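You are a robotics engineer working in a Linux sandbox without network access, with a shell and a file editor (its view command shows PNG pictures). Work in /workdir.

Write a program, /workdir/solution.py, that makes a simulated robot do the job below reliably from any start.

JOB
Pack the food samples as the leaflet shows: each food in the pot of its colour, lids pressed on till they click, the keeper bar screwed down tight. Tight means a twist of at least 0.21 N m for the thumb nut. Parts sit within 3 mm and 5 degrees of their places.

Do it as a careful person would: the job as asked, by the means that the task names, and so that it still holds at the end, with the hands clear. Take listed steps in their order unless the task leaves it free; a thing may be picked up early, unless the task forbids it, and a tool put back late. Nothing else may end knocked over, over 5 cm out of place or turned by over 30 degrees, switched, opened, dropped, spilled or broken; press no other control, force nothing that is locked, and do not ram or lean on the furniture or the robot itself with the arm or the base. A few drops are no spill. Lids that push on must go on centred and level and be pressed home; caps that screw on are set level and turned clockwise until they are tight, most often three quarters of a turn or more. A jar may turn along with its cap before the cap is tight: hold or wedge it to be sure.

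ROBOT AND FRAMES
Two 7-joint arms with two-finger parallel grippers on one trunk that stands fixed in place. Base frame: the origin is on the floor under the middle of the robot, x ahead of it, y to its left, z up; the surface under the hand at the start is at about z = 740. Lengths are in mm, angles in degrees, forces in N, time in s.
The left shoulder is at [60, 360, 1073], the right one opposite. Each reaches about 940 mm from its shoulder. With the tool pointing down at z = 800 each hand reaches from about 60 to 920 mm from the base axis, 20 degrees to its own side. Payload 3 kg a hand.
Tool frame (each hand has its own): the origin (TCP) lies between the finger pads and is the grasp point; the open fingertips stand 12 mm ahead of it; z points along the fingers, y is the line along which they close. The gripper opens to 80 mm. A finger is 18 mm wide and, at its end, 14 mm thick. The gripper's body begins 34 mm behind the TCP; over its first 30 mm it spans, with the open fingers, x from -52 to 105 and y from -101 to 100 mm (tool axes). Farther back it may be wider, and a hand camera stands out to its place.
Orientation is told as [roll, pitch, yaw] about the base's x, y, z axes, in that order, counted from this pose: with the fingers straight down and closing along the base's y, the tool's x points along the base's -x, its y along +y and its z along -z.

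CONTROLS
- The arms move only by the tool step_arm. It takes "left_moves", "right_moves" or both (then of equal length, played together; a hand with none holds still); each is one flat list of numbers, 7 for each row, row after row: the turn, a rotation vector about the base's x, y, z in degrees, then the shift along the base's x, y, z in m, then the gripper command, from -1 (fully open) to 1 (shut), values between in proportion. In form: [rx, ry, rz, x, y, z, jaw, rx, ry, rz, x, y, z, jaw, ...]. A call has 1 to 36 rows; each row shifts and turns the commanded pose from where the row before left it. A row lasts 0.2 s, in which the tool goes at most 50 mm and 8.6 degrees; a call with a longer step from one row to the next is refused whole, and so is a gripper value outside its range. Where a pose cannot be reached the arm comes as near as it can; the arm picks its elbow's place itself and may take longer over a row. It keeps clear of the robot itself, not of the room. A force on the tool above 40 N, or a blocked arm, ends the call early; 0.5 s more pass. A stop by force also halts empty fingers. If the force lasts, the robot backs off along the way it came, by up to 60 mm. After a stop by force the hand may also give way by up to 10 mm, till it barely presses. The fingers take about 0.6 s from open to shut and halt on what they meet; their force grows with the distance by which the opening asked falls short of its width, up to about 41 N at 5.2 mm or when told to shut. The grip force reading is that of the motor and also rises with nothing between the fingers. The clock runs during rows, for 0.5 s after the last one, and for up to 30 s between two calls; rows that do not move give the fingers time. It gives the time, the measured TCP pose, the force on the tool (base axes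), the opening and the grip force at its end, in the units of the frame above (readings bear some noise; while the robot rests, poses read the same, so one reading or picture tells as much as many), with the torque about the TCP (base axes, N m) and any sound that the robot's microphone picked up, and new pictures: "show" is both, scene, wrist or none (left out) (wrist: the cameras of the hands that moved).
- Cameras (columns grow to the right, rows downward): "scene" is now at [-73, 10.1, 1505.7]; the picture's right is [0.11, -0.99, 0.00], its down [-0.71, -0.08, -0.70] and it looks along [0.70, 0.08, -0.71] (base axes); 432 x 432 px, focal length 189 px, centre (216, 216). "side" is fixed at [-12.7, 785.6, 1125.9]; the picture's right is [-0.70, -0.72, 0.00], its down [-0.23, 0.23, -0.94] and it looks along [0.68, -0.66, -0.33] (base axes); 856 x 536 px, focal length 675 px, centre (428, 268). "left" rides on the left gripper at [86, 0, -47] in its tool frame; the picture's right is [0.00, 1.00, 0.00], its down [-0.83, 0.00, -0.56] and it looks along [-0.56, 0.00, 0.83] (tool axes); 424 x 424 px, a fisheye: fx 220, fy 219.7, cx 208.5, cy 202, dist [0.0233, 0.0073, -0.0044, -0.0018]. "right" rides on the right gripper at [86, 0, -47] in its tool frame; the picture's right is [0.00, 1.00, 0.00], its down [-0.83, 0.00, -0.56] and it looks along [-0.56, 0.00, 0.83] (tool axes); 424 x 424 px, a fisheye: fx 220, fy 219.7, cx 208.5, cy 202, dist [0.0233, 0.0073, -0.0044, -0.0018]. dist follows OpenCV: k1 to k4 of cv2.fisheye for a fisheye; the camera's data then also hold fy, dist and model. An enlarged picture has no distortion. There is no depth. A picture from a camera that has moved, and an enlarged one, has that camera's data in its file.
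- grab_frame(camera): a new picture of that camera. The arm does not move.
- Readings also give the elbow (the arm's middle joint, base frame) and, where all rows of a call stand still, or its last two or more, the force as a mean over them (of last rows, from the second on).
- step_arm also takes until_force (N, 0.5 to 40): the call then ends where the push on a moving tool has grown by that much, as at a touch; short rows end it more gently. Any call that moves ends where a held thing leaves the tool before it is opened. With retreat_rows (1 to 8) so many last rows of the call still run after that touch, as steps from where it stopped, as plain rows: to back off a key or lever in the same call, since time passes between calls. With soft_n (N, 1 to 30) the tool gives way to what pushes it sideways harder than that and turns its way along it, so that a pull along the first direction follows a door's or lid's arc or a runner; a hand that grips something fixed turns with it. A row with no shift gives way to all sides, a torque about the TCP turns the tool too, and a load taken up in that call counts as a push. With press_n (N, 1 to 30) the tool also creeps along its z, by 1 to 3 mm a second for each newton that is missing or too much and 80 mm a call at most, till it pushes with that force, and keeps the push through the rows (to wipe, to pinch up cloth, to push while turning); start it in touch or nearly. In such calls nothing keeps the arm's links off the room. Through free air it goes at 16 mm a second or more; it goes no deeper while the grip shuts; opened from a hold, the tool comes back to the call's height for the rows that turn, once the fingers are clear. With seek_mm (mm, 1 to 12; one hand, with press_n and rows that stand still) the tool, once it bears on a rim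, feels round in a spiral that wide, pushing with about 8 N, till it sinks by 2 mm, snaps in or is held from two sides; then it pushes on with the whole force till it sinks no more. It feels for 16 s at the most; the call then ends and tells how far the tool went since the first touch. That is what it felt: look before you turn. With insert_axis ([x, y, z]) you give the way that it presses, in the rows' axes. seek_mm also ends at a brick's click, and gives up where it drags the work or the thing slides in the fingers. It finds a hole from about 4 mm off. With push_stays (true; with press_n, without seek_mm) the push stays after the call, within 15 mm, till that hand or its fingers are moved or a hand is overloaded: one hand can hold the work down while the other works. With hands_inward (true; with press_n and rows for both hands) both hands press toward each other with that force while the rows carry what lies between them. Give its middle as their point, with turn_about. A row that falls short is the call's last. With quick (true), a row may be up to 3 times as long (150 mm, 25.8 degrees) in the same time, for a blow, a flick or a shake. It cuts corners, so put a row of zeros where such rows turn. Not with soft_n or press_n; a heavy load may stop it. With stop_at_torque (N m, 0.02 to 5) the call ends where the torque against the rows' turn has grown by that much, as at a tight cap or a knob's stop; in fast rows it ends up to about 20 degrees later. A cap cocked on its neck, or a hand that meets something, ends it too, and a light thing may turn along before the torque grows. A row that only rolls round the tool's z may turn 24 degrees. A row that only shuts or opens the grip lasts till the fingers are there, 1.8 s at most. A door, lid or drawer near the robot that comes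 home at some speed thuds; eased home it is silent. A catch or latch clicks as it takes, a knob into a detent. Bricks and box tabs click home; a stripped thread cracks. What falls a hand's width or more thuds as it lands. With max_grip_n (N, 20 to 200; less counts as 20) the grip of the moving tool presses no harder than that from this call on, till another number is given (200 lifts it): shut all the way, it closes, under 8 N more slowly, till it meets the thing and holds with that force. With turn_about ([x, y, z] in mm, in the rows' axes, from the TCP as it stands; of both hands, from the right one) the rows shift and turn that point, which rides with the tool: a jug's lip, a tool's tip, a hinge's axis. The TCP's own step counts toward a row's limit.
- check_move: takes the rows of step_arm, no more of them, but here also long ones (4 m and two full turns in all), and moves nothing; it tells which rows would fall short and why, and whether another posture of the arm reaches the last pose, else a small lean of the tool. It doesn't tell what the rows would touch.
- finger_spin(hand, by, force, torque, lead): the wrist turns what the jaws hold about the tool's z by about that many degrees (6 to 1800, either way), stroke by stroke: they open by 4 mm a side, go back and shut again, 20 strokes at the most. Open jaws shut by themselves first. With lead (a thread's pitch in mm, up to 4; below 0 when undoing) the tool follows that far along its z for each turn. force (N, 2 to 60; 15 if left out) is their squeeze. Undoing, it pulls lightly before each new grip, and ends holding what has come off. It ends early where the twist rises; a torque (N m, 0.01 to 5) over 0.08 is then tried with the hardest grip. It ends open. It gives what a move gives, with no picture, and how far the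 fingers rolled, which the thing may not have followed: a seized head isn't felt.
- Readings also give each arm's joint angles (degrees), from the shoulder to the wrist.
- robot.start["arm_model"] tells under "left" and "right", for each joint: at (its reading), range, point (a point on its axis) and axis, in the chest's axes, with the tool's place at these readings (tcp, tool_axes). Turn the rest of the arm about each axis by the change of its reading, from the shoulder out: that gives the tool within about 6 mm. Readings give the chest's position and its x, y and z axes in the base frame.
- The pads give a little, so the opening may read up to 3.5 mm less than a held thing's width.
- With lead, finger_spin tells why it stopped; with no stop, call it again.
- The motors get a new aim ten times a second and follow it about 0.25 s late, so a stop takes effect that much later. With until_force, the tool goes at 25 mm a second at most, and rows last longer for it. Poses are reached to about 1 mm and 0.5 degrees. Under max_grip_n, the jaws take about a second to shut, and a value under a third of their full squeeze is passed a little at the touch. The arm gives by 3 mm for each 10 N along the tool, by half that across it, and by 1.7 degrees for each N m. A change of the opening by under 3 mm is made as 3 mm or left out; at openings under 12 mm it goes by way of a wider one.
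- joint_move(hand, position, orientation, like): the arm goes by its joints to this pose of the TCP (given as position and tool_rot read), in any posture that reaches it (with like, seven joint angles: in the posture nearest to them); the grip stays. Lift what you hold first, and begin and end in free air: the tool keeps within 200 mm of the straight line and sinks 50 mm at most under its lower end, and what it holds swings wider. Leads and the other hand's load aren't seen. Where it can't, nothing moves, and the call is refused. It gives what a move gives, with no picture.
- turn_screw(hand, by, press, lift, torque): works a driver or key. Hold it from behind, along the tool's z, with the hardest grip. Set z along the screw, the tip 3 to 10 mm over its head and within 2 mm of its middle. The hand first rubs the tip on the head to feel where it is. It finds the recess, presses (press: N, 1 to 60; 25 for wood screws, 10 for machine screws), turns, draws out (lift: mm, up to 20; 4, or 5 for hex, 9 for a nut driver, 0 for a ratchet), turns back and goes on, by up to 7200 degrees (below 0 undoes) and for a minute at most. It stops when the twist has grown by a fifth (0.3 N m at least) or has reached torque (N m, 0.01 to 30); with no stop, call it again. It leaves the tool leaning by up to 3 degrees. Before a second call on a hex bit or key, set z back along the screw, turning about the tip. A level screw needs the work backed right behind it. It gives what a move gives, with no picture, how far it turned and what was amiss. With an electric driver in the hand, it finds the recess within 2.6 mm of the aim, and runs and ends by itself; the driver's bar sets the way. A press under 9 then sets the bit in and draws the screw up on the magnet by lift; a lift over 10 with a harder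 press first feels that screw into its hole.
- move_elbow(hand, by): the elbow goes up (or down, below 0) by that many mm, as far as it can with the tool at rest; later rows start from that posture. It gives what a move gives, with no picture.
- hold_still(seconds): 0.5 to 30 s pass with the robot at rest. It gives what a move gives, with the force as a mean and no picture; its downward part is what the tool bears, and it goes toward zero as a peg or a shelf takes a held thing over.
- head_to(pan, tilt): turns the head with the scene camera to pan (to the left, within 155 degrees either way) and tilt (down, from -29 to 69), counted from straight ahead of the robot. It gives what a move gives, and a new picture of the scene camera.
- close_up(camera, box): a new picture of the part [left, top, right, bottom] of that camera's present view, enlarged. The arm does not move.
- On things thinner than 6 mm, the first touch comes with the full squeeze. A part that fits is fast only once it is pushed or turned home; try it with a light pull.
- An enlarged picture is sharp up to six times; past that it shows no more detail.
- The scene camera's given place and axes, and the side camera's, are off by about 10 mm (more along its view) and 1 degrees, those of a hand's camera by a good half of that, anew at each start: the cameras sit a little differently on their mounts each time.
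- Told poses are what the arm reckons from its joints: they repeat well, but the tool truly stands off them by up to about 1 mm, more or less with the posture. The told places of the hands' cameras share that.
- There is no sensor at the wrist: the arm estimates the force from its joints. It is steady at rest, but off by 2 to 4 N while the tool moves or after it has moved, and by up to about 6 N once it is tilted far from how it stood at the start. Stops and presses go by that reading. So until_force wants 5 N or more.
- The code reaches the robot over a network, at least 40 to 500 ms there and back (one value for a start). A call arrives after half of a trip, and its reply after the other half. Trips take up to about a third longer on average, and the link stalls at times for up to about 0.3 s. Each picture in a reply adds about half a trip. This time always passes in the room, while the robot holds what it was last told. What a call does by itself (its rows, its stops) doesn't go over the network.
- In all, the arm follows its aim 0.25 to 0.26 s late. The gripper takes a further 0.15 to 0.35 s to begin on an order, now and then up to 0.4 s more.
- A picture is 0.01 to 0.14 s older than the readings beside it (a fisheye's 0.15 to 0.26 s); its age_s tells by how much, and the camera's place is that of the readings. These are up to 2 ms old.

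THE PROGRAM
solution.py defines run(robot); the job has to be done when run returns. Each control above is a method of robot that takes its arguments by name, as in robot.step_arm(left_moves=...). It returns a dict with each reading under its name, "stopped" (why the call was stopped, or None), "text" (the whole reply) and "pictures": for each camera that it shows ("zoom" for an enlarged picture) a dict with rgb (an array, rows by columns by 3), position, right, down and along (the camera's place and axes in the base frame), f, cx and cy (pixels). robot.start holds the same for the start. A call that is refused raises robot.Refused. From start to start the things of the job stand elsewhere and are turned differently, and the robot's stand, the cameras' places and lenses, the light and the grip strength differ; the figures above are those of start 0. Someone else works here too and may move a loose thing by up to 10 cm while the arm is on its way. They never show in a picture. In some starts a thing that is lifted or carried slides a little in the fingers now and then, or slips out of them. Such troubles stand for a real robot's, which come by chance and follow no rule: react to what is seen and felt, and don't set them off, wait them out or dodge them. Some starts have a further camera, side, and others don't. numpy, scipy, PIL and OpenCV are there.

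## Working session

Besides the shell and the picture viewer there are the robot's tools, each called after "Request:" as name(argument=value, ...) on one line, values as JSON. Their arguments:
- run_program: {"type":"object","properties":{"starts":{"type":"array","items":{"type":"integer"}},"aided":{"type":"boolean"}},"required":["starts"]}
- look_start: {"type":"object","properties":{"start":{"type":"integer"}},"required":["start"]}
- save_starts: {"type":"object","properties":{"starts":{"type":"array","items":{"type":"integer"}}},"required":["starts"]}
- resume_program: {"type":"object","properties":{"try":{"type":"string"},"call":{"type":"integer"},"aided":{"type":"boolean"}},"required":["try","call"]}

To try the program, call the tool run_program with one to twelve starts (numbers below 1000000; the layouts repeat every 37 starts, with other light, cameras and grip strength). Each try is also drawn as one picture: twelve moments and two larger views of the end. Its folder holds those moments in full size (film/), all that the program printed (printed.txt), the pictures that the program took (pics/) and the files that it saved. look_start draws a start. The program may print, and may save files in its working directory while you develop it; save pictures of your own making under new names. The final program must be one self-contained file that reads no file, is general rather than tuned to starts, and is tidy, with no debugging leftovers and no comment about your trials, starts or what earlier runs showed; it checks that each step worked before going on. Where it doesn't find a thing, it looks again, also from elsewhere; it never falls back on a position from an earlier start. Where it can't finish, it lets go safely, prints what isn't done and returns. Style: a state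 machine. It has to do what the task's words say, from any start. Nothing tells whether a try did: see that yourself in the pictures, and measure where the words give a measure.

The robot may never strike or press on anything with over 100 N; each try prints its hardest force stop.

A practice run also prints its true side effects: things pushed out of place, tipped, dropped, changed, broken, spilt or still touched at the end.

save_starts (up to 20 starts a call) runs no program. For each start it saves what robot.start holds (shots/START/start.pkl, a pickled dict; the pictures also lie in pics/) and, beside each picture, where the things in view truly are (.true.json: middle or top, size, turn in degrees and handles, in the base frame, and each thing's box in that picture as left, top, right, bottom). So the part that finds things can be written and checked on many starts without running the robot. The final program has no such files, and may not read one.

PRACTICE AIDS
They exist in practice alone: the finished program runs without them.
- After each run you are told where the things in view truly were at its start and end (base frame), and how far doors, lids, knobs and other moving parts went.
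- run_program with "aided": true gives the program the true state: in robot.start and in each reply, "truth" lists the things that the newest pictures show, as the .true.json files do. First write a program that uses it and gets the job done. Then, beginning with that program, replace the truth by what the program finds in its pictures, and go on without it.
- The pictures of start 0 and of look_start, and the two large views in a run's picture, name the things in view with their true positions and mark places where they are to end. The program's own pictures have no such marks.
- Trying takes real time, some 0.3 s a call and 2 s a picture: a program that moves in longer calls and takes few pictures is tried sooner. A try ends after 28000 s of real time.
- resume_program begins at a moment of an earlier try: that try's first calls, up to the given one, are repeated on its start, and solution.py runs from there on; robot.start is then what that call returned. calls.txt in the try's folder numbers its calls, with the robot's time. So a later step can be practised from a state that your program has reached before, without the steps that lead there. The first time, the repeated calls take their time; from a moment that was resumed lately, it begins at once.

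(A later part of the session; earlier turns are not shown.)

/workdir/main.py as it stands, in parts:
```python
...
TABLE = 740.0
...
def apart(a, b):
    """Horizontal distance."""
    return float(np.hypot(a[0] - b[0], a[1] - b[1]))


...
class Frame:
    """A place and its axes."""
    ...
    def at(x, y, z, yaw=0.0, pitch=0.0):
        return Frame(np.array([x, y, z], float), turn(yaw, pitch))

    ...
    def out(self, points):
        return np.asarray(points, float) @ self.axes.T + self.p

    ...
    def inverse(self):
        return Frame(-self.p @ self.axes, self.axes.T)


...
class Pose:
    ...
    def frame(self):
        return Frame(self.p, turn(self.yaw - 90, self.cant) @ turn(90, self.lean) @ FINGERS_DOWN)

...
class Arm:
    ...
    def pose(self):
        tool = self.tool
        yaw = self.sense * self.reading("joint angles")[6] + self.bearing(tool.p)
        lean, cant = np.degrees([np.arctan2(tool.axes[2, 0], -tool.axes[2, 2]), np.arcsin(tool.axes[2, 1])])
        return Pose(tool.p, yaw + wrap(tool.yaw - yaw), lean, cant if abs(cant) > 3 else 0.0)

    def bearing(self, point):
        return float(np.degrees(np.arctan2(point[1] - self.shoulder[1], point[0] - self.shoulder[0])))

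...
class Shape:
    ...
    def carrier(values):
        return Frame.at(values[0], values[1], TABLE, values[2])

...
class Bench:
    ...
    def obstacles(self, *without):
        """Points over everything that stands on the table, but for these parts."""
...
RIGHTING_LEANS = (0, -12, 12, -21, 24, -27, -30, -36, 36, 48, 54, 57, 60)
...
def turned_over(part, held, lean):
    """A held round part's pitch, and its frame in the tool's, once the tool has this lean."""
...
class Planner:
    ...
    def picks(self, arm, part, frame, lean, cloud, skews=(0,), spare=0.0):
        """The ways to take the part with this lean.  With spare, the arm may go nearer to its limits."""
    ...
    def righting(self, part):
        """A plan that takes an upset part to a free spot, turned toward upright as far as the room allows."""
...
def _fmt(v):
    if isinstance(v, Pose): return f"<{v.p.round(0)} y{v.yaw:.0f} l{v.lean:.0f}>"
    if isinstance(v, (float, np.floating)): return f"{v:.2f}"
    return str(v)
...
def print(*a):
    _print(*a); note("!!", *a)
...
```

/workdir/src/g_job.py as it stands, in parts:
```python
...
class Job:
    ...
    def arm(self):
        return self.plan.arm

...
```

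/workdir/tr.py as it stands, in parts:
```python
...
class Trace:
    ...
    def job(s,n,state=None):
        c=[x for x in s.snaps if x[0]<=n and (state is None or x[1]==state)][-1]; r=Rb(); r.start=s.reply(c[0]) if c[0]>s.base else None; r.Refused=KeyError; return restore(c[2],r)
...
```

```bash
cd /workdir; sed -n 520,660p src/g_job.py; cat n0.py; cat n2.py; cat lg.sh; ls runs | tail -12
```

```text
            self.loose_lids.append(part)
        return self.next_step()

    def press_again(self):
        """Press on a lid that may not be home, with the shut fingertips."""
        self.plan = self.planner.pressing(self.loose_lids[0])
        if self.plan is None:
            raise Trouble("a lid cannot be reached")
        arm, touch = self.arm, self.plan.place
        arm.opening = 0.0
        self.travel(arm, touch.raised(50))
        if arm.feel(touch.raised(8)) or not arm.sink(40, 1.5, until_force=28) or arm.tool.p[2] < touch.p[2] - 6:
            raise Trouble("a lid is not on its pot")
        note("pressed again", arm.tool.p - touch.p, np.array(arm.reading("wrist_force")), arm.sounds[-40:])
        self.withdraw()
        self.loose_lids.pop(0)
        return State.CHOOSE

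    def spin(self):
        """Run the nut down its thread till it meets the bar."""
        arm, self.held = self.arm, None
        self.part.frame, self.part.seated = self.seat_frame, True
        for _ in range(5):
            reply = arm.call("finger_spin", hand=arm.side, by=720, force=20, torque=0.08, lead=THREAD_LEAD)
            arm.opening = arm.gap
            note("spin", reply["fingers rolled"], reply["strokes"], arm.tool.p, arm.gap)
            if reply["stopped"]:
                return State.TIGHTEN
        raise Trouble("the nut does not come down on the bar")

    def tighten(self):
        """Turn the nut in short strokes.  It rubs on the bar for a while, so one sign of its stop is too few."""
        arm, bench = self.arm, self.bench
        grasp = grasp_pose(bench.nut, self.seat_frame, 0, 0)
        first, last = arm.bearing(grasp.p) + arm.roll_range[::-1] + [-15, 30]
        arm.opening, arm.sounds = 44.0, ""
        if apart(arm.pose.p, grasp.p) > 5 or arm.pose.p[2] > grasp.p[2] + 15:
            self.travel(arm, Pose(grasp.p + 60 * UP, first))
        over_pins = max(arm.pose.p[2], grasp.p[2] + 5)
        arm.go(arm.pose.at_height(over_pins), Pose(grasp.p, first).at_height(over_pins))
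        if arm.feel(Pose(grasp.p, first - 6)):
            raise Trouble("something is in the way to the thumb nut")
        signs, tightest = 0, 0.0
        while signs < 3 and arm.pose.yaw > last:
            before, pops = bench.carrier, arm.sounds.count("pop")
            twist, slid = self.stroke(grasp.p[2])
            view = arm.look()
            view.hide(self.seat_frame.out(NUT.hull))
            turned_along = bench.locate_carrier(view) and wrap(before.yaw - bench.carrier.yaw) > 4
            tightest = max(tightest, twist)
            note("twist", twist, slid, turned_along)
            if tightest > TIGHT:
                plain_stop = twist > HARDEST - 0.05 or arm.sounds.count("pop") > pops
                signs += (slid or turned_along or twist > FIRM) + 2 * plain_stop
            elif turned_along:
                break
        self.withdraw()
        arm.call("hold_still", seconds=3.0)
        if arm.sounds.count("pop") > arm.sounds.count("snap"):
            self.loose_lids = list(bench.lids)
        if not signs:
            raise Trouble("the nut is not tight yet")
        print(f"the thumb nut is tight at {tightest:.2f} N m")
        return self.next_step()

    def inspect(self):
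        """A last look at the packed carrier, and the hands away from it."""
        bench, unseen = self.bench, [*self.bench.lids, self.bench.bar, self.bench.nut]
        for view in self.views_of(bench.carrier.p):
            if bench.locate_carrier(view):
                fits = {part: part.track(view, part.frame, 3) for part in unseen}
                note("inspect", *[f"{p.kind} {f.support:.2f} {apart(f.frame.p, p.frame.p):.1f}" for p, f in fits.items()])
                unseen = [part for part, fit in fits.items()
                          if fit.support < 0.4 or apart(fit.frame.p, part.frame.p) > 3]
            if not unseen:
                break
        for part in unseen:
            print(f"not seen in its place: {part.name}")
        self.park(self.arms)
        return State.DONE

    def recover(self):
        """Get clear of what went wrong and decide how to go on."""
        if not self.bench.spots:
            return State.SURVEY
        if self.plan is None:
            return State.CHOOSE
        arm, part = self.arm, self.part
        if self.held:
            arm.call("hold_still", seconds=1.0)
        if self.holding:
            if self.foot < CARRY_FOOT - TABLE - 2:
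                arm.go(arm.pose.raised(CARRY_FOOT - TABLE - self.foot), stride=8)
            if self.setbacks % 2 == 0 or self.plan.stop:
                self.planner.failed.append((arm, self.plan.place))
                self.plan = self.planner.lay_by(self.plan, part, self.held) or self.plan
            return State.CARRY
        fallen = self.held or self.failed_state is State.CHECK
        over_seat = self.held and apart(arm.tool.out(self.held.p), self.seat_frame.p) < 25
        if self.held:
            self.lose_sight(arm.tool.p, *[self.plan.pick.p] * (apart(arm.tool.p, self.plan.pick.p) > 60))
        elif self.failed_state in (State.APPROACH, State.GRASP):
            self.planner.failed.append((arm, self.plan.pick))
        if arm.tool.p[2] < CARRY_FOOT + 30:
            if self.failed_state is not State.PRESS_AGAIN:
                arm.jaws(max(arm.opening, arm.gap + RELEASE_SPARE))
            self.withdraw()
        if over_seat and part.kind != "nut":
            return State.CHECK
        return State.SEARCH if fallen and not part.frame else State.CHOOSE

    def give_up(self):
        """Put down what is held, take the hands away and tell what is left."""
        left = [" ".join(filter(None, reversed(step))) for step in self.todo]
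        left += ["lid pressed home"] * len(self.loose_lids)
        print("not done:", ", ".join(left) or "the last look")
        for stage in (self.recover, self.unload, lambda: self.park(self.arms)):
            with suppress(Trouble, self.robot.Refused):
                stage()
        return State.DONE

    def unload(self):
        """Lay the held part on a free spot, or else on whatever is beneath the hand."""
        plan = self.holding and self.planner.lay_by(self.plan, self.part, self.held)
        if plan:
            self.plan = plan
            with suppress(Trouble):
                self.carry()
                self.set_down()
        if self.holding:
            self.arm.sink(self.foot, 4, until_force=6)
            self.let_go()


def run(robot):
    Job(robot).run()
from tr import *
import json
MOUNT=Frame(np.array([86.,0,-47]),np.array([[0,1,0],[-0.829,0,-0.559],[-0.559,0,0.829]]).T)
def cleanview(run,name,job,gap):
    p=json.load(open(f'runs/{run}/pics/{name}.json')); p['rgb']=cv2.imread(f'runs/{run}/pics/{name}.png')[...,::-1]
    cam=Frame(np.array(p['position']),np.stack([p[k] for k in ('right','down','along')],1))
    return View(p,[a for a in job.arms if a.side in name][0].lens,cam@MOUNT.inverse(),gap)
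def crop(v,frame,pts,half=55,k=5):
    c=v.project(frame.out([[0,0,8.]]))[0].round().astype(int); im=full(v)
    im=cv2.getRectSubPix(im,(2*half+1,2*half+1),(float(c[0]),float(c[1]))); im=cv2.resize(im,None,fx=k,fy=k,interpolation=cv2.INTER_CUBIC)
    for p in (v.project(pts)-c+half+0.5)*k if len(pts) else (): cv2.circle(im,(int(p[0]),int(p[1])),1,(255,255,0),-1)
    return im
from n0 import *
j=Trace('086_start208').job(537,'CHOOSE'); n=j.bench.nut
for pitch,yaw in ((180,0),(90,0),(90,90),(90,180),(90,270)):
    n.pitch=pitch; n.frame=Frame.at(500,350,TABLE,yaw); t=time.time(); p=j.planner.righting(n)
    print(pitch,yaw,p and (round(p.cost),p.arm.side,main._fmt(p.pick),main._fmt(p.place),turned_over(n,p.pick.frame.inverse()@n.frame,p.place.lean)[0]),round(time.time()-t,1))
    print([ (l,round(clearance(grasp_pose(n,n.frame,0,l),44,np.zeros((0,3))))) for l in sorted(RIGHTING_LEANS+(42,))])
grep -v "carrier \|stroke\|twist\|heard: \(pop\|snap\)\|\] spin\|released" $1/log.txt | cut -c1-${2:-170}
086_start214
086_start215
087_start208
088_start213
089_start157
089_start207
089_start209
089_start210
089_start211
089_start213
089_start216
089_start217
```

```bash
cd /workdir; cat src/a_head.py src/b_arm.py
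```

```text
"""Pack the food samples as the leaflet shows.

Order of work: six pots into the carrier, each food into the pot of its colour, six lids,
the keeper bar, the thumb nut.  Lengths are in mm, angles in degrees, forces in N.
"""
from collections import namedtuple
from contextlib import suppress
from dataclasses import dataclass, field, replace
from enum import Enum, auto
from functools import cached_property, lru_cache
from itertools import islice, product

import cv2
import numpy as np
from scipy.optimize import least_squares
from scipy.spatial.transform import Rotation

TABLE = 740.0
UP = np.array([0.0, 0.0, 1.0])


class Trouble(Exception):
    """A step did not work out; the job recovers and tries it again."""


# ---------------------------------------------------------------- geometry

def turn(yaw, pitch=0.0):
    """Rotation by pitch about y, then by yaw about z."""
    a, b = np.radians([yaw, pitch])
    ca, sa, cb, sb = np.cos(a), np.sin(a), np.cos(b), np.sin(b)
    return np.array([[ca * cb, -sa, ca * sb], [sa * cb, ca, sa * sb], [-sb, 0.0, cb]])


def wrap(angle, period=360.0):
    return (angle + period / 2) % period - period / 2


def unit(vectors):
    return vectors / np.maximum(np.linalg.norm(vectors, axis=-1, keepdims=True), 1e-9)


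def apart(a, b):
    """Horizontal distance."""
    return float(np.hypot(a[0] - b[0], a[1] - b[1]))


def lattice(*axes):
    return np.stack(np.meshgrid(*axes, indexing="ij"), -1).reshape(-1, len(axes)).astype(float)


def spread(reach, step):
    count = int(round(reach / step))
    return np.arange(-count, count + 1) * step


def ring(radius, z, count=32, centre=(0.0, 0.0)):
    a = (np.arange(count) + 0.5) * 2 * np.pi / count
    return np.stack([centre[0] + radius * np.cos(a), centre[1] + radius * np.sin(a),
                     np.full(count, float(z))], 1)


def ring_edge(radius, z, count=32, centre=(0.0, 0.0)):
    """Rows of (point, tangent) along a level circle."""
    points = ring(radius, z, count, centre)
    return np.hstack([points, np.cross(UP, points - [*centre, z]) / radius])


def line_edge(a, b, count):
    """Rows of (point, tangent) along a straight edge."""
    a, b = np.array(a, float), np.array(b, float)
    share = (np.arange(count)[:, None] + 0.5) / count
    return np.hstack([a + share * (b - a), np.tile(unit(b - a), (count, 1))])


@dataclass(frozen=True, eq=False)
class Frame:
    """A place and its axes."""
    p: np.ndarray
    axes: np.ndarray

    @staticmethod
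    def at(x, y, z, yaw=0.0, pitch=0.0):
        return Frame(np.array([x, y, z], float), turn(yaw, pitch))

    @property
    def yaw(self):
        return float(np.degrees(np.arctan2(-self.axes[0, 1], self.axes[1, 1])))

    def out(self, points):
        return np.asarray(points, float) @ self.axes.T + self.p

    def into(self, points):
        return (np.asarray(points, float) - self.p) @ self.axes

    def moved(self, shift):
        return Frame(self.p + shift, self.axes)

    def __matmul__(self, inner):
        return Frame(self.out(inner.p), self.axes @ inner.axes)

    def inverse(self):
        return Frame(-self.p @ self.axes, self.axes.T)


# ---------------------------------------------------------------- arms

FINGERS_DOWN = np.diag([-1.0, 1.0, -1.0])
FINGERTIP = 12.5        # ahead of the TCP
CAMERA = (86, 0, -47)   # in the tool frame
STRETCH = 709.0         # farthest the wrist's middle is sent from the shoulder
TOUCH = 8.0             # force at which a feeling move ends
GENTLE = 2.8            # squeeze that holds a food
SOFT_GRIPS = (0.865, 0.79, 0.7)     # openings for a food, as shares of its width
UPPER_ARM, FOREARM = 326.6, 392.8
USUAL_POSTURE = [0.0, 10.0, 0.0, 110.0, 0.0, 60.0, 0.0]
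SURVEY_HEIGHT = TABLE + 320
BODY_BOXES = [((-21, -101, -100), (21, 101, -34)), ((-32, -101, -100), (32, 101, -56)),
              ((-53, -40, -100), (0, 40, -43)), ((0, -18, -110), (70, 18, -60)),
              ((68, -20, -110), (107, 20, -44)), ((-55, -55, -270), (55, 55, -100))]


def finger_boxes(gap):
    """Boxes (low corner, high corner) round both fingers, in the tool frame."""
    boxes = []
    for half, inner, outer, back, front in ((9, 0, 14, -9, FINGERTIP), (10, 2, 21, -20, -9),
                                            (11, 4, 28, -36, -20)):
        boxes.append(((-half, gap / 2 + inner, back), (half, gap / 2 + outer, front)))
        boxes.append(((-half, -gap / 2 - outer, back), (half, -gap / 2 - inner, front)))
    return boxes


@dataclass(frozen=True, eq=False)
class Pose:
    """A pose of the tool.  Lean tips the fingers toward the camera's side, cant along the line of the jaws."""
    p: np.ndarray
    yaw: float = 0.0
    lean: float = 0.0
    cant: float = 0.0

    @property
    def angles(self):
        return np.array([self.yaw, self.lean, self.cant])

    @cached_property
    def frame(self):
        return Frame(self.p, turn(self.yaw - 90, self.cant) @ turn(90, self.lean) @ FINGERS_DOWN)

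    def raised(self, by):
        return replace(self, p=self.p + by * UP)

    def at_height(self, z):
        return self.raised(z - self.p[2])

    def backed(self, by):
        return replace(self, p=self.frame.out([0, 0, -by]))

    def steps_to(self, goal, stride, swing=8.0):
        shift, turns = goal.p - self.p, goal.angles - self.angles
        angle = np.hypot(turns[0], turns[1]) + abs(turns[2])
        count = int(np.ceil(max(np.linalg.norm(shift) / stride, angle / swing, 1)))
        return [Pose(self.p + s * shift, *(self.angles + s * turns)) for s in np.arange(1, count + 1) / count]


class Arm:
    """One arm: its reach, its moves and its camera."""

    def __init__(self, robot, side):
        self.robot, self.side, self.reply = robot, side, robot.start
        model = robot.start["arm_model"][side]
        self.shoulder = (np.array(robot.start["chest position"])
                         + np.array(model["point"][0]) @ np.array(robot.start["chest axes"]))
        self.sense = -np.sign(np.dot(model["axis"][6], model["tool_axes"][2]))     # of the last joint
        self.roll_range = np.sort(self.sense * np.array(model["range"][6])) + [14, -14]
        self.rest = Pose(np.array([380.0, np.copysign(620.0, self.shoulder[1]), SURVEY_HEIGHT]))
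        self.lens = Lens()
        self.opening = min(self.gap, 80.0)
        self.sounds = ""

    def reading(self, name):
        return self.reply[f"{self.side}_{name}"]

    @property
    def gap(self):
        return self.reading("finger_gap")

    @property
    def squeeze(self):
        return self.reading("grasp_force")

    @property
    def twist(self):
        """Torque on the tool about the upright; only its changes are to be trusted."""
        return self.reading("torque")[2]

    @property
    def tool(self):
        """The measured tool frame."""
        axes = Rotation.from_euler("xyz", self.reading("tool_rot"), degrees=True).as_matrix()
        return Frame(np.array(self.reading("position"), float), axes @ FINGERS_DOWN)

    @property
    def pose(self):
        tool = self.tool
        yaw = self.sense * self.reading("joint angles")[6] + self.bearing(tool.p)
        lean, cant = np.degrees([np.arctan2(tool.axes[2, 0], -tool.axes[2, 2]), np.arcsin(tool.axes[2, 1])])
        return Pose(tool.p, yaw + wrap(tool.yaw - yaw), lean, cant if abs(cant) > 3 else 0.0)

    def bearing(self, point):
        return float(np.degrees(np.arctan2(point[1] - self.shoulder[1], point[0] - self.shoulder[0])))

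    def roll(self, pose):
        """Turn of the last joint at this pose, counted like the yaw."""
        x, y, _ = pose.frame.into(self.shoulder)
        rough = pose.yaw - self.bearing(pose.p)
        return rough + wrap(np.degrees(np.arctan2(y, x)) - rough)

    def reaches(self, pose, spare=0.0):
        """Whether the pose keeps clear of the joints' ends, and of a straight wrist, which could flip."""
        x, y, z = pose.frame.into(self.shoulder)
        out, back = np.hypot(x, y) - 88, -z - 207       # the shoulder as seen from the wrist's middle
        span = np.hypot(out, back)
        elbow = np.arccos(min((span ** 2 + FOREARM ** 2 - UPPER_ARM ** 2) / (2 * FOREARM * span), 1.0))
        bend = np.degrees(np.arctan2(out, back) - elbow) - 12
        return (250 < span < STRETCH + 0.8 * spare and bend > min(abs(pose.lean), 15) - 10 - spare
                and self.roll_range[0] - spare < self.roll(pose) < self.roll_range[1] + spare)

    def drawn_in(self, pose, by):
        """The pose shifted level toward the shoulder."""
        return replace(pose, p=pose.p - by * turn(self.bearing(pose.p))[:, 0])

    def yaws(self, point, first, period):
        """The yaws first + k * period that the wrist may be able to take at this point."""
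        low, high = self.roll_range + self.bearing(point) + [-30, 30]
        return np.arange(low + (first - low) % period, high, period)

    def call(self, control, **options):
        self.reply = getattr(self.robot, control)(**options)
        self.sounds += " ".join(line for line in self.reply["text"].splitlines() if "heard" in line)
        return self.reply

    def send(self, rows, **options):
        """Send rows of turn and shift.  Returns why the arm stopped early, or None."""
        moves = [float(value) for row in rows for value in (*row[:3], *row[3:] / 1000, 1 - self.opening / 40)]
        reply = self.call("step_arm", **{f"{self.side}_moves": moves}, **options)
        if np.any(rows) and "left the tool" in (reply["stopped"] or ""):
            raise Trouble(f"the {self.side} hand has lost what it held")
        return reply["stopped"] or ("out of reach" if "out of reach" in reply["text"] else None)

    def play(self, poses, **options):
        """Pass through these poses, setting out from where the tool is measured to be."""
        for first in range(0, len(poses), 36):
            frames = [self.tool] + [pose.frame for pose in poses[first:first + 36]]
            stop = self.send([np.append(Rotation.from_matrix(b.axes @ a.axes.T).as_rotvec(degrees=True), b.p - a.p)
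                              for a, b in zip(frames, frames[1:])], **options)
            if stop:
                return stop
        return None

    def go(self, *goals, stride=42.0):
        """Through free air, by way of these poses."""
        poses = []
        for goal in goals:
            poses += (poses[-1] if poses else self.pose).steps_to(goal, stride) + [goal]
        stop = self.play(poses)
        if stop and (self.reply["stopped"] or np.linalg.norm(self.tool.p - goals[-1].p) > 3):
            raise Trouble(f"the {self.side} arm stopped: {stop}")

    def touched(self, stop):
        if stop and not self.reply["stopped"]:
            raise Trouble(f"the {self.side} arm stopped: {stop}")
        return bool(stop)

    def feel(self, goal, force=TOUCH, stride=5.0):
        """Slowly to the goal.  True if something is met on the way."""
        return self.touched(self.play(self.pose.steps_to(goal, stride), until_force=force))

    def settle(self, goal):
        """Feel to the goal and take out what the joints' friction leaves.  True if something is met."""
        for _ in range(3):
            if self.feel(goal):
                return True
            if apart(goal.p, self.tool.p) < 0.3:
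                break
        return False

    def sink(self, depth, stride, **options):
        """Straight down, or up, with no sideways correction.  True if that ends early."""
        count = int(np.ceil(max(abs(depth) / stride, 1)))
        return self.touched(self.send([np.array([0, 0, 0, 0, 0, -depth / count])] * count, **options))

    def jaws(self, opening, **options):
        self.opening = float(np.clip(opening, 0, 80))
        self.send(np.zeros((1, 6)), **options)

    def pinch(self, width):
        """Close on a soft thing in one go, to somewhat under its width; further only if that gives no hold."""
        for share in SOFT_GRIPS:
            self.jaws(share * width, max_grip_n=20)
            note("pinch", share * width, self.gap, self.squeeze)
            if self.squeeze > GENTLE:
                return
            self.jaws(width + 8)

    def untwist(self):
        """Take back a flip of the wrist or a sideways drift of the elbow, which bring joints to their ends."""
        joints = self.reading("joint angles")
        if abs(joints[4]) > 110 or joints[5] < -12:
            bearing = self.bearing(self.tool.p)
            x, y, _ = self.shoulder + 500 * turn(bearing)[:, 0]
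            self.call("joint_move", hand=self.side, position=[x, y, SURVEY_HEIGHT],
                      orientation=[0.0, 0.0, bearing], like=USUAL_POSTURE)
            note("unflip", np.array(joints), np.array(self.reading("joint angles")))
        elif abs(joints[2]) > 30:
            self.call("move_elbow", hand=self.side, by=200)

    def look(self):
        self.send(np.zeros((2, 6)), show="wrist")
        return View(self.reply["pictures"][self.side], self.lens, self.tool, self.gap)
```

```bash
cd /workdir; cat tr.py | head -70; cat xnut.py; for s in 211 216; do echo == $s; sh lg.sh runs/089_start$s 200 | grep -n "plan thumb\|plan nut\|plan .*nut" | head -14; done
```

```text
from off import *
import main
class Rb: pass
def load(run):
    d=sorted(glob.glob(f'/workdir/runs/{run}*'),key=len)[0]; calls,snaps,base=pickle.load(open(d+'/trace.pkl','rb')); return d,calls,snaps,base
class Trace:
    def __init__(s,run): s.d,s.calls,s.snaps,s.base=load(run); f=sorted((x for x in glob.glob(s.d+'/pics/*.png')),key=lambda x:int(os.path.basename(x).split('_')[0])); L=s.looks(); s.files=dict(zip(L,f[max(len(f)-len(L),0):]))
    def reply(s,n):
        r=dict(s.calls[n-1-s.base][2]); r['pictures']={c:{**p,'rgb':cv2.imread(s.files[n])[...,::-1]} for c,p in r.get('pictures',{}).items()}; return r
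    def job(s,n,state=None):
        c=[x for x in s.snaps if x[0]<=n and (state is None or x[1]==state)][-1]; r=Rb(); r.start=s.reply(c[0]) if c[0]>s.base else None; r.Refused=KeyError; return restore(c[2],r)
    def view(s,n,job=None):
        job=job or s.job(n); r=s.reply(n); side=list(r['pictures'])[0]
        return mkview(r['pictures'][side],r,side,[a for a in job.arms if a.side==side][0].lens)
    def spots(s):
        n=[n for n,st,_ in s.snaps if st=='CHOOSE'][0]; j=s.job(n,'CHOOSE'); j.bench.find_spots([s.view(k,j) for k in s.looks()[:6]]); return j.bench.spots
    def looks(s): return [i+1+s.base for i,c in enumerate(s.calls) if c[2].get('pictures')]

def full(v,k=1.0): return cv2.resize(np.clip(v.rgb,0,255).astype(np.uint8)[...,::-1],None,fx=k,fy=k,interpolation=cv2.INTER_CUBIC)

_spin=Job.spin; _n=[0]; _rng=np.random.default_rng(int(time.time()*1000)%10**6)
def _sp(self):
    if _n[0]>=3: return _spin(self)
    _n[0]+=1; arm=self.arm
    arm.go(arm.pose.raised(CARRY_FOOT-TABLE-self.foot),stride=8)
    c=self.bench.carrier.p; cloud=self.bench.obstacles(self.part)
    for _ in range(400):
        p=c+np.array([_rng.uniform(-200,20),_rng.uniform(-230,300),_rng.uniform(90,120)])
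        pose=Pose(p,arm.bearing(p)+_rng.uniform(-120,120),_rng.choice([65,75,85]))
        if p[0]>440 and not within(self.bench.carrier,p,270,210) and arm.reaches(pose) and clearance(pose,44,cloud)>15 and self.planner.route(arm,pose,self.load(arm)): break
    note('DROP',pose); self.travel(arm,pose); arm.jaws(arm.gap+10); arm.jaws(0)
    self.setbacks=self.attempts=0; self.planner.failed=[]
    raise Trouble('dropped')
Job.spin=_sp
== 211
381:   [512] plan thumb nut 0 left 0.71 <[505.  62. 759.] y-30 l0> <[666. 165. 825.] y-42 l0> None
405:   [547] plan thumb nut 0 left 0.80 <[468. 331. 759.] y-45 l0> <[666. 163. 825.] y-42 l0> None
412:   [552] plan thumb nut 180 left 140.70 <[467. 329. 758.] y75 l-27> <[639. 446. 762.] y60 l48> [634. 438. 740.]
431:   [575] plan thumb nut 90 left 90.01 <[458. 331. 760.] y-5 l0> <[634. 438. 760.] y-5 l0> [634. 438. 740.]
451:   [605] plan thumb nut 90 left 90.15 <[632. 405. 760.] y-11 l0> <[634. 438. 760.] y19 l0> [634. 438. 740.]
471:   [635] plan thumb nut 90 left 90.17 <[634. 439. 760.] y24 l0> <[634. 438. 760.] y24 l0> [634. 438. 740.]
491:   [665] plan thumb nut 90 left 90.17 <[635. 439. 760.] y25 l0> <[634. 438. 760.] y25 l0> [634. 438. 740.]
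511:   [695] plan thumb nut 90 left 90.21 <[633. 439. 760.] y28 l0> <[634. 438. 760.] y-2 l0> [634. 438. 740.]
532:   [725] plan thumb nut 90 left 90.09 <[634. 436. 760.] y-1 l0> <[634. 438. 760.] y-1 l0> [634. 438. 740.]
552:   [755] plan thumb nut 90 left 90.16 <[634. 438. 760.] y-8 l0> <[634. 438. 760.] y-8 l0> [634. 438. 740.]
572:   [785] plan thumb nut 90 left 90.17 <[635. 439. 760.] y-9 l0> <[634. 438. 760.] y-9 l0> [634. 438. 740.]
592:   [815] plan thumb nut 90 left 90.17 <[635. 439. 760.] y-9 l0> <[634. 438. 760.] y-9 l0> [634. 438. 740.]
612:   [845] plan thumb nut 90 left 90.16 <[634. 438. 760.] y-8 l0> <[634. 438. 760.] y-8 l0> [634. 438. 740.]
632:   [875] plan thumb nut 90 left 90.17 <[635. 437. 760.] y-9 l0> <[634. 438. 760.] y-9 l0> [634. 438. 740.]
== 216
368:   [500] plan thumb nut 0 left 0.48 <[484.  57. 759.] y-30 l0> <[674. 169. 825.] y-27 l0> None
396:   [543] plan thumb nut 90 left 90.69 <[509. 312. 760.] y-75 l0> <[538. 374. 760.] y-165 l0> [538. 374. 740.]
412:   [568] plan thumb nut 90 left 90.16 <[538. 373. 760.] y18 l0> <[538. 406. 760.] y18 l0> [538. 406. 740.]
427:   [593] plan thumb nut 90 left 90.10 <[538. 406. 760.] y16 l0> <[538. 406. 760.] y16 l0> [538. 406. 740.]
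443:   [618] plan thumb nut 90 left 90.11 <[538. 407. 760.] y17 l0> <[538. 406. 760.] y17 l0> [538. 406. 740.]
458:   [643] plan thumb nut 90 left 90.16 <[538. 406. 760.] y22 l0> <[538. 406. 760.] y22 l0> [538. 406. 740.]
474:   [669] plan thumb nut 90 left 90.17 <[538. 407. 760.] y22 l0> <[538. 406. 760.] y22 l0> [538. 406. 740.]
493:   [698] plan thumb nut 90 left 90.16 <[538. 406. 760.] y21 l0> <[538. 406. 760.] y21 l0> [538. 406. 740.]
510:   [724] plan thumb nut 90 left 90.18 <[539. 406. 760.] y23 l0> <[538. 406. 760.] y-7 l0> [538. 406. 740.]
529:   [753] plan thumb nut 90 left 90.10 <[538. 406. 760.] y-4 l0> <[538. 406. 760.] y-4 l0> [538. 406. 740.]
546:   [779] plan thumb nut 90 left 90.09 <[537. 407. 760.] y-3 l0> <[538. 406. 760.] y-3 l0> [538. 406. 740.]
565:   [808] plan thumb nut 90 left 90.07 <[538. 406. 760.] y-2 l0> <[538. 406. 760.] y-2 l0> [538. 406. 740.]
583:   [835] plan thumb nut 90 left 90.05 <[539. 406. 760.] y0 l0> <[538. 406. 760.] y0 l0> [538. 406. 740.]
600:   [862] plan thumb nut 90 left 90.04 <[538. 405. 760.] y1 l0> <[538. 406. 760.] y1 l0> [538. 406. 740.]
```

```bash
cd /workdir; cat src/d_shapes.py; grep -n "class Part" -A75 src/e_bench.py
```

```text
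# ---------------------------------------------------------------- the parts

NO_POINTS, NO_EDGES = np.zeros((0, 3)), np.zeros((0, 6))
CARRIER_TOP, WELL_FLOOR, POT_FLOOR, POT_RIM = 24.0, 7.0, 11.0, 52.0      # above the table
LID_SEAT, BAR_SEAT, PIN_TOP, STUD_TOP = 43.0, 56.0, 71.0, 84.0
TRAY_FLOOR, BAR_RESTS = 4.0, 12.0
CARRIER_SIZE = (250.0, 188.0)
WELLS = {"orange": (82, 46), "brown": (0, 46), "white": (-82, 46),
         "red": (82, -46), "green": (0, -46), "yellow": (-82, -46)}


def lathe(*profile):
    return np.vstack([ring(radius, z, 48) for radius, z in profile])


def lump(length, width, height, power):
    """A rounded box: power 2 is an ellipsoid, higher powers have sharper corners."""
    around, up = np.radians(lattice(np.arange(0, 360, 7.5), np.arange(-82.5, 83, 15))).T
    rays = np.stack([np.cos(up) * np.cos(around), np.cos(up) * np.sin(around), np.sin(up)], 1)
    points = rays / np.linalg.norm(rays, power, axis=1, keepdims=True)
    return (points + UP) * [length / 2, width / 2, height / 2]


def slab(length, width, height):
    return lattice(np.linspace(-length / 2, length / 2, 23), [-width / 2, 0, width / 2], [0, height])


@dataclass(frozen=True, eq=False)
class Shape:
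    """The look of a part; its origin lies under its middle."""
    hull: np.ndarray            # points whose convex hull is its silhouette
    marks: np.ndarray           # edges on its top face
    skin: np.ndarray            # points at which its colour shows
    period: float = 0.0         # turn after which it looks the same; 0 if it is round
    pitch: float = 0.0          # how far its top is tipped toward x
    under: np.ndarray = field(default_factory=NO_EDGES.copy)     # edges on its underside

    @property
    def size(self):
        return np.ptp(self.hull, axis=0)

    @property
    def middle(self):
        return (self.hull.min(0) + self.hull.max(0)) / 2

    @property
    def axis(self):
        return turn(0, self.pitch)[:, 2]

    def edges(self, eye, count=56):
        """Its edges as seen from eye, all in its own frame."""
        if not len(self.hull):
            return self.marks
        rays = self.hull - eye
        ahead = unit(np.clip(0, rays.min(0), rays.max(0)))
        shadow = rays @ np.linalg.svd([ahead])[2][1:].T / np.maximum(rays @ ahead, 1.0)[:, None]
        loop = self.hull[cv2.convexHull(shadow.astype(np.float32), returnPoints=False).ravel()]
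        legs = np.roll(loop, -1, 0) - loop
        lengths = np.linalg.norm(np.cross(legs, unit(loop - eye)), axis=1)
        run = (np.arange(count) + 0.5) / count * lengths.sum()
        leg = np.searchsorted(np.cumsum(lengths), run)
        share = 1 - (np.cumsum(lengths)[leg] - run) / lengths[leg]
        silhouette = np.hstack([loop[leg] + share[:, None] * legs[leg], unit(legs[leg])])
        return np.vstack([silhouette, self.marks[unit(eye - self.marks[:, :3]) @ self.axis > 0.2],
                          self.under[unit(eye - self.under[:, :3]) @ self.axis < -0.4]])


@lru_cache(maxsize=None)
def tipped(shape, pitch):
    """The shape of a round part that has fallen: at pitch 90 it lies on its side, at 180 on its head."""
    if not pitch:
        return shape
    axes = turn(0, pitch)
    hull = (shape.hull - shape.middle) @ axes.T
    lift = (shape.hull[:, 2].min() * (pitch == 180) - hull[:, 2].min()) * UP
    hull, body = hull + lift, Frame(lift - axes @ shape.middle, axes)
    marks, under = (np.hstack([body.out(edges[:, :3]), edges[:, 3:] @ axes.T]) for edges in (shape.marks, shape.under))
    skins = {90: ring(0.3, 0.9, 16) * np.ptp(hull, axis=0),
             180: shape.skin * ([1.25, 1.25, 0.5] if shape is NUT else [1.08, 1.08, 1])}
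    skin = skins.get(pitch, 0.88 * hull[::4] + 0.12 * hull.mean(0))
    return Shape(hull, marks, skin, 360 * (pitch < 180), pitch, under)


def carrier_marks():
    z = CARRIER_TOP
    marks = [line_edge((x, -90, z), (x, 90, z), 20) for x in (-125, 125)]
    for x, y in WELLS.values():
        side = np.sign(y)
        marks += [ring_edge(25.8, z, 28, (x, y)),
                  line_edge((x - 32, side * 75.5, z), (x + 32, side * 75.5, z), 12)]
        marks += [line_edge((end, side * 78, z), (end, side * 91, z), 4) for end in (x - 33.2, x + 33.2)]
    return np.vstack(marks)


def food_shape(hull, period=0.0):
    return Shape(hull, NO_EDGES, ring(0.28 * np.ptp(hull[:, 1]), 0.85 * hull[:, 2].max(), 16), period)


CARRIER = Shape(NO_POINTS, carrier_marks(), NO_POINTS, 360)
POT = Shape(lathe((24.9, 1), (24.9, 43.2)), ring_edge(21.5, 45, 40), np.vstack([ring(7, 45, 6), ring(15, 45, 14)]))
LID = Shape(lathe((28.6, 0.8), (28.6, 12.2)), ring_edge(21, 12.2, 40), ring(24.8, 13, 24),
            under=np.vstack([ring_edge(20.7, 10.8, 40), ring_edge(25.6, 1.0, 12)]))
NUT = Shape(lathe((8.6, 0.5), (15.3, 6), (15.3, 15.4)), ring_edge(4, 16, 14), ring(9.5, 16, 16),
            under=np.vstack([ring_edge(4.6, 0, 14), ring_edge(8.8, 0, 14)]))
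BAR = Shape(slab(220, 54, 10), np.vstack([ring_edge(4.75, 10, 14, (x, 0)) for x in (-41, 0, 41)]),
            lattice(np.arange(-90, 91, 30), [-15, 15], [10]), 180)
FOODS = {"orange": ("carrot", food_shape(lathe((13, 2), (13.3, 20.7)))),
         "brown": ("chicken", food_shape(lump(29.5, 24.8, 23.5, 2.75), 180)),
         "white": ("rice", food_shape(lump(30, 30, 26.8, 2.45))),
         "red": ("watermelon", food_shape(lump(23.3, 23.3, 22.5, 13), 90)),
         "green": ("chayote", food_shape(lump(23.4, 23.4, 21.5, 12), 90)),
         "yellow": ("corn", food_shape(lathe((15.2, 2.5), (15.2, 19))))}


# ---------------------------------------------------------------- measuring

Fit = namedtuple("Fit", "frame support count")      # support: share of the seen edge points that agree


def edges_of(view, shape, frame):
    local = shape.edges(frame.into(view.eye.p))
    return local[:, :3], frame.out(local[:, :3]), local[:, 3:] @ frame.axes.T


def nudged(frame, change):
    return frame @ Frame(change[:3], Rotation.from_rotvec(change[3:6], degrees=True).as_matrix())


def best_backed(views, shape, guess, reach, turns=(0.0,), depths=(0.0,), blur=1.0):
    """The frame near the guess at which the shape's edges are best backed by these pictures, and how well."""
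    step = 1.2 * blur * min(np.linalg.norm(guess.p - view.eye.p) / view.focal[0] for view in views)
    shifts = lattice(spread(reach, step), spread(reach, step), depths)
    shifts = shifts[np.hypot(shifts[:, 0], shifts[:, 1]) < reach + step] @ guess.axes.T
    best, found = -1.0, guess
    for angle in turns:
        frame, score = Frame(guess.p, guess.axes @ turn(angle)), 0.0
        for view in views:
            _, points, tangents = edges_of(view, shape, frame)
            backing, seen = view.edge_score(points, tangents, shifts, blur)
            score = score + backing / (seen + 0.3 * len(points)) / len(views)
        if score.max() > best:
            best, found = score.max(), frame.moved(shifts[score.argmax()])
    return found, best


def search(view, *terms, **options):
    return best_backed([view], *terms, **options)[0]


def refine(view, shape, guess, slack, reaches=(2.5, 1.5, 1.5), agree=0.8):
    """Fit the shape's edges to a fraction of a pixel.

    slack: how far it may be off in its own x, y, z, roll, pitch and yaw; 0 keeps that one fixed.
    """
    slack = np.array(slack, float)
    basis, state = np.diag(slack)[slack > 0], np.zeros((slack > 0).sum())
    for reach in reaches:
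        local, points, tangents = edges_of(view, shape, nudged(guess, state @ basis))
        found, normals, contrast = view.edges(points, tangents, reach)
        clear = contrast > 5

        def misses(values):
            pixels = view.project(nudged(guess, values @ basis).out(local[clear]))
            return np.concatenate([((pixels - found[clear]) * normals[clear]).sum(1), 0.3 * values])

        result = least_squares(misses, state, loss="cauchy", f_scale=reach / 4, max_nfev=25)
        state = result.x
    count = int((contrast > 0).sum())
    agreeing = (np.abs(result.fun[:clear.sum()]) < agree).sum()
    return Fit(nudged(guess, state @ basis), agreeing / max(count, 0.3 * len(local)), count)


def calibrate(lens, views, fits):
    """Solve the camera's mounting error from views of the carrier, each with its own fit of it.

    Returns the carrier's frame and the median miss in pixels.
    """
    def carrier(values):
        return Frame.at(values[0], values[1], TABLE, values[2])

    state = np.array([*fits[0].p[:2], fits[0].yaw, *lens.error])
    doubt = np.array([15, 15, 15, 0.7, 0.7, 0.7, 0.4])
    for reach in (2.0, 2.0, 1.5):
        seen = []
        for view, frame in zip(views, fits):
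            local, points, tangents = edges_of(view, CARRIER, frame)
            found, normals, contrast = view.edges(points, tangents, reach)
            seen.append([rows[contrast > 8] for rows in (local, found, normals)])

        def misses(values):
            parts = []
            for view, (local, found, normals) in zip(views, seen):
                view.mount(values[3:])
                parts.append(((view.project(carrier(values).out(local)) - found) * normals).sum(1))
            return np.concatenate(parts + [0.6 * values[3:] / doubt])

        for scale in (4.0, 0.4):
            state = least_squares(misses, state, loss="cauchy", f_scale=scale).x
        miss = float(np.median(np.abs(misses(state))))
        fits = [carrier(state)] * len(views)
    lens.error = state[3:]
    return carrier(state), miss

181:class Part:
182-    name: str
183-    kind: str                   # pot, food, lid, bar or nut
184-    form: Shape                 # as it stands upright
185-    colour: str
186-    frame: Frame = None         # None while it is not known where it is
187-    pitch: int = 0              # how far it is tipped over
188-    seen_from: float = np.inf   # distance of the camera that gave the frame
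189-    seated: bool = False
190-    strayed: bool = False       # it has been out of sight, and may have fallen
191-
192-    @property
193-    def shape(self):
194-        return tipped(self.form, self.pitch)
195-
196-    @property
197-    def tints(self):
198-        if self.kind == "pot" and self.pitch % 90:
199-            return [self.colour, f"rim {self.colour}", f"inside {self.colour}"]
200-        hollow = self.shape is POT or self.kind == "lid" and self.pitch
201-        return [f"inside {self.colour}" if hollow else self.colour]
202-
203-    @property
204-    def postures(self):
205-        """The ways in which it may come to rest after a fall, as far as they can be told apart from afar."""
206-        count = {"pot": 3, "lid": 3, "nut": 2, "food": 1 if self.form.period else 2}.get(self.kind, 1)
207-        return [replace(self, pitch=pitch) for pitch in (0, 90, 180)[:count]]
208-
209-    @property
210-    def upset(self):
211-        """Whether it has to be set upright before it can be used."""
212-        return self.kind != "food" and self.pitch != 0
213-
214-    @property
215-    def slanting(self):
216-        """Whether it leans on something."""
217-        return 0 < self.pitch < 180 and abs(self.pitch - 90) > 20
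218-
219-    @property
220-    def radius(self):
221-        return self.shape.size[1] / 2
222-
223-    @property
224-    def height(self):
225-        return self.shape.hull[:, 2].max()
226-
227-    @property
228-    def roughness(self):
229-        """By how many pixels its outline may miss that of its shape."""
230-        return 1.3 if self.kind == "food" else 0.8
231-
232-    def track(self, view, guess, reach, turns=(0.0,)):
233-        """Fit it near the guess by its edges alone."""
234-        pixel = np.linalg.norm(guess.p + self.height * UP - view.eye.p) / view.focal[0]
235-        shape, agree = self.shape, self.roughness * max(1.0, 0.7 / pixel)
236-        fit = refine(view, shape, search(view, shape, guess, reach, turns), (5, 5, 0, 0, 0, 8 * bool(shape.period)),
237-                     agree=agree)
238-        if shape is BAR and self.strayed and not self.seated and 0.2 < fit.support < 0.8:
239-            for slope in spread(24, 6):         # it may have fallen with one end on something
240-                rough = Frame.at(*guess.p, fit.frame.yaw, slope)
241-                rough = search(view, BAR, rough, reach + 4, (-2, 0, 2), (-6, 0, 6), blur=1.5)
242-                askew = refine(view, BAR, rough, (5, 5, 4, 5, 5, 8), (4, 2.5, 1.5), agree)
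243-                if askew.support > max(fit.support + 0.05, 0.75) and askew.frame.p[2] > TABLE + 3:
244-                    fit = askew
245-        return fit
246-
247-    def track_in_hand(self, view, held, enough):
248-        """Fit it in the tool frame, near where it was held: it may have slid or swung between the pads."""
249-        best = None
250-        for x, z, pitch in sorted(lattice([0, -4, 4], [0, 3, 6, 9], [0, -7, 7]), key=lambda v: np.abs(v).sum()):
251-            fit = refine(view, self.shape, view.tool @ Frame.at(x, 0, z, 0, pitch) @ held,
252-                         (3, 0.3, 3, 0, 3, 0), agree=1.2)
253-            best = fit if best is None or fit.support > best.support else best
254-            if best.support >= enough:
255-                break
256-        return best._replace(frame=view.tool.inverse() @ best.frame)
```

```bash
cd /workdir; cat > n10.py <<'E'
from n0 import *
for run,call in (('089_start211',635),('089_start216',593)):
    j=Trace(run).job(call,'APPROACH'); n=j.bench.nut; P=j.planner
    print(run,n.frame.p,n.frame.yaw,n.pitch, 'carrier',j.bench.carrier.p)
    p0=n.frame.p.copy()
    for yaw in range(-180,180,30):
        n.frame=Frame.at(*p0,yaw); t=time.time(); p=P.righting(n)
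        cloud=j.bench.obstacles(n)
        av={a.side:[(l,[round(s.pose.yaw) for s in P.picks(a,n,n.frame,l,cloud)]) for l in sorted(RIGHTING_LEANS) if P.picks(a,n,n.frame,l,cloud)] for a in j.arms[1:]}
        print(yaw,p and (round(p.cost),p.arm.side,main._fmt(p.pick),main._fmt(p.place),turned_over(n,p.pick.frame.inverse()@n.frame,p.place.lean)[0]),round(time.time()-t,1))
        if yaw in (-180,-150): print('   ',av)
E
python3 n10.py
```

```text
089_start211 [634.06 438.71 740.  ] -155.59168743306176 90 carrier [666.18 163.45 740.  ]
-180 (90, 'left', '<[634. 439. 760.] y0 l0>', '<[634. 438. 760.] y0 l0>', 90) 0.4
    {'left': [(-30, [-180, -90, 90]), (-27, [-180, -90, 90]), (-21, [-180, -90, 90]), (-12, [-180, -90, 0, 90]), (0, [-180, -90, 0, 90]), (12, [-180, -90, 0, 90]), (24, [-90, 0, 90]), (36, [-90, 0, 90]), (48, [-90, 90]), (54, [-90, 90]), (57, [90])]}
-150 (90, 'left', '<[634. 439. 760.] y30 l0>', '<[634. 438. 760.] y0 l0>', 90) 0.3
    {'left': [(-30, [-150, -60]), (-27, [-150, -60]), (-21, [-150, -60]), (-12, [-150, -60, 30]), (0, [-150, -60, 30]), (12, [-150, -60, 30]), (24, [-60, 30, 120]), (36, [-60, 30, 120]), (48, [-60, 120]), (54, [-60, 120]), (57, [120])]}
-120 (51, 'left', '<[633. 437. 762.] y60 l-21>', '<[637. 443. 759.] y60 l36>', 33) 0.2
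-90 (46, 'left', '<[634. 434. 762.] y-90 l48>', '<[634. 442. 759.] y-90 l-21>', 21) 0.3
-60 (46, 'left', '<[637. 434. 762.] y-60 l48>', '<[632. 441. 759.] y-60 l-21>', 21) 0.4
-30 (46, 'left', '<[638. 437. 763.] y-30 l36>', '<[632. 441. 759.] y-60 l-27>', 27) 0.2
0 (46, 'left', '<[638. 439. 763.] y0 l36>', '<[632. 441. 759.] y-60 l-27>', 27) 0.3
30 (46, 'left', '<[638. 441. 763.] y30 l36>', '<[634. 435. 759.] y90 l-27>', 27) 0.3
60 (46, 'left', '<[637. 443. 762.] y60 l48>', '<[632. 435. 759.] y60 l-21>', 21) 0.2
90 (46, 'left', '<[634. 444. 762.] y90 l48>', '<[634. 434. 759.] y90 l-21>', 21) 0.3
120 (46, 'left', '<[631. 443. 762.] y120 l48>', '<[634. 434. 759.] y90 l-21>', 21) 0.3
150 (90, 'left', '<[634. 439. 760.] y-30 l0>', '<[634. 438. 760.] y0 l0>', 90) 0.2
089_start216 [538.22 406.28 740.  ] -164.04884480399264 90 carrier [674.13 169.28 740.  ]
-180 (90, 'left', '<[538. 406. 760.] y0 l0>', '<[538. 406. 760.] y0 l0>', 90) 0.4
    {'left': [(-30, [-180, -90, 90]), (-27, [-180, -90, 90]), (-21, [-180, -90, 90]), (-12, [-180, -90, 90]), (0, [-180, -90, 0, 90]), (12, [-90, 0, 90]), (24, [-90, 0, 90]), (36, [-90, 0, 90]), (48, [-90, 0, 90]), (54, [-90, 90]), (57, [-90, 90])]}
-150 (90, 'left', '<[538. 406. 760.] y30 l0>', '<[538. 406. 760.] y0 l0>', 90) 0.3
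    {'left': [(-30, [-150]), (-27, [-150]), (-21, [-150, -60]), (-12, [-150, -60]), (0, [-150, -60, 30]), (12, [-60, 30]), (24, [-60, 30, 120]), (36, [-60, 30]), (48, [-60, 30, 120]), (54, [-60, 120]), (57, [-60, 120])]}
-120 (91, 'left', '<[538. 406. 760.] y60 l0>', '<[538. 406. 760.] y0 l0>', 90) 0.3
-90 (46, 'left', '<[538. 401. 762.] y-90 l48>', '<[538. 410. 759.] y-90 l-21>', 21) 0.4
-60 (46, 'left', '<[541. 402. 762.] y-60 l48>', '<[538. 410. 759.] y-90 l-21>', 21) 0.3
-30 (46, 'left', '<[543. 404. 762.] y-30 l48>', '<[538. 410. 759.] y-90 l-21>', 21) 0.3
0 (46, 'left', '<[543. 406. 762.] y0 l48>', '<[538. 402. 759.] y90 l-21>', 21) 0.4
30 (46, 'left', '<[543. 409. 762.] y30 l48>', '<[538. 402. 759.] y90 l-21>', 21) 0.3
60 (46, 'left', '<[541. 411. 762.] y60 l48>', '<[538. 402. 759.] y90 l-21>', 21) 0.3
90 (46, 'left', '<[538. 411. 762.] y90 l48>', '<[538. 402. 759.] y90 l-21>', 21) 0.4
120 (46, 'left', '<[536. 411. 762.] y120 l48>', '<[538. 402. 759.] y90 l-21>', 21) 0.3
150 (90, 'left', '<[538. 406. 760.] y-30 l0>', '<[538. 406. 760.] y-0 l0>', 90) 0.3
```

```bash
cd /workdir; cat > n11.py <<'E'
from n0 import *
j=Trace('089_start211').job(635,'APPROACH'); P=j.planner; b=j.bench
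b.nut.frame=None
for part in (b.nut,replace(b.lids[0],seated=False),replace(b.pots['red'],seated=False)):
  print(part.kind)
  for p0 in ([634,438],[538,406],[470,330],[500,0],[560,-200],[740,-100]):
    a=min(j.arms,key=lambda a:apart(a.shoulder,p0)); out=[]
    for yaw in range(-180,180,30):
        part.pitch=90; part.frame=Frame.at(*p0,TABLE,a.bearing(p0)+yaw); p=P.righting(part)
        out.append(p and round(p.cost))
    print('  ',p0,out)
  part.frame=None
E
python3 n11.py
```

```text
nut
   [634, 438] [90, 90, 46, 46, 46, 46, 46, 46, 46, 46, 46, 90]
   [538, 406] [90, 90, 91, 46, 46, 46, 46, 46, 46, 46, 91, 90]
   [470, 330] [90, 90, 91, 46, 46, 46, 46, 46, 46, 46, 91, 90]
   [500, 0] [99, 100, 53, 46, 53, 64, 99, 100, 98, 46, 90, 104]
   [560, -200] [46, 106, 101, 99, 105, 49, 46, 106, 101, 99, 105, 53]
   [740, -100] [47, 48, 48, 47, 51, 90, 90, 91, 46, 47, 47, 47]
lid
   [634, 438] [48, 48, 38, 38, 38, 46, 44, 43, 37, 37, 37, 48]
   [538, 406] [90, 90, 41, 38, 38, 37, 36, 37, 37, 37, 41, 90]
   [470, 330] [90, 90, 91, 37, 37, 38, 38, 37, 37, 37, 91, 90]
   [500, 0] [37, 37, 38, 38, 43, 44, 47, 44, 48, 37, 48, 42]
   [560, -200] [37, 43, 37, 37, 39, 39, 38, 37, 37, 38, 42, 43]
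   [740, -100] [38, 42, 38, 38, 43, 50, 50, 90, 38, 38, 38, 42]
pot
   [634, 438] [42, 42, 32, 32, 33, 44, 33, 33, 32, 32, 32, 42]
   [538, 406] [50, 50, 42, 36, 33, 32, 32, 32, 33, 32, 42, 50]
   [470, 330] [50, 50, 51, 33, 33, 36, 34, 32, 33, 32, 51, 50]
   [500, 0] [36, 36, 34, 32, 34, 43, 45, 40, 42, 33, 33, 38]
   [560, -200] [37, 44, 33, 33, 38, 40, 36, 37, 34, 34, 37, 34]
   [740, -100] [32, 32, 32, 35, 39, 43, 44, 90, 32, 33, 31, 32]
```

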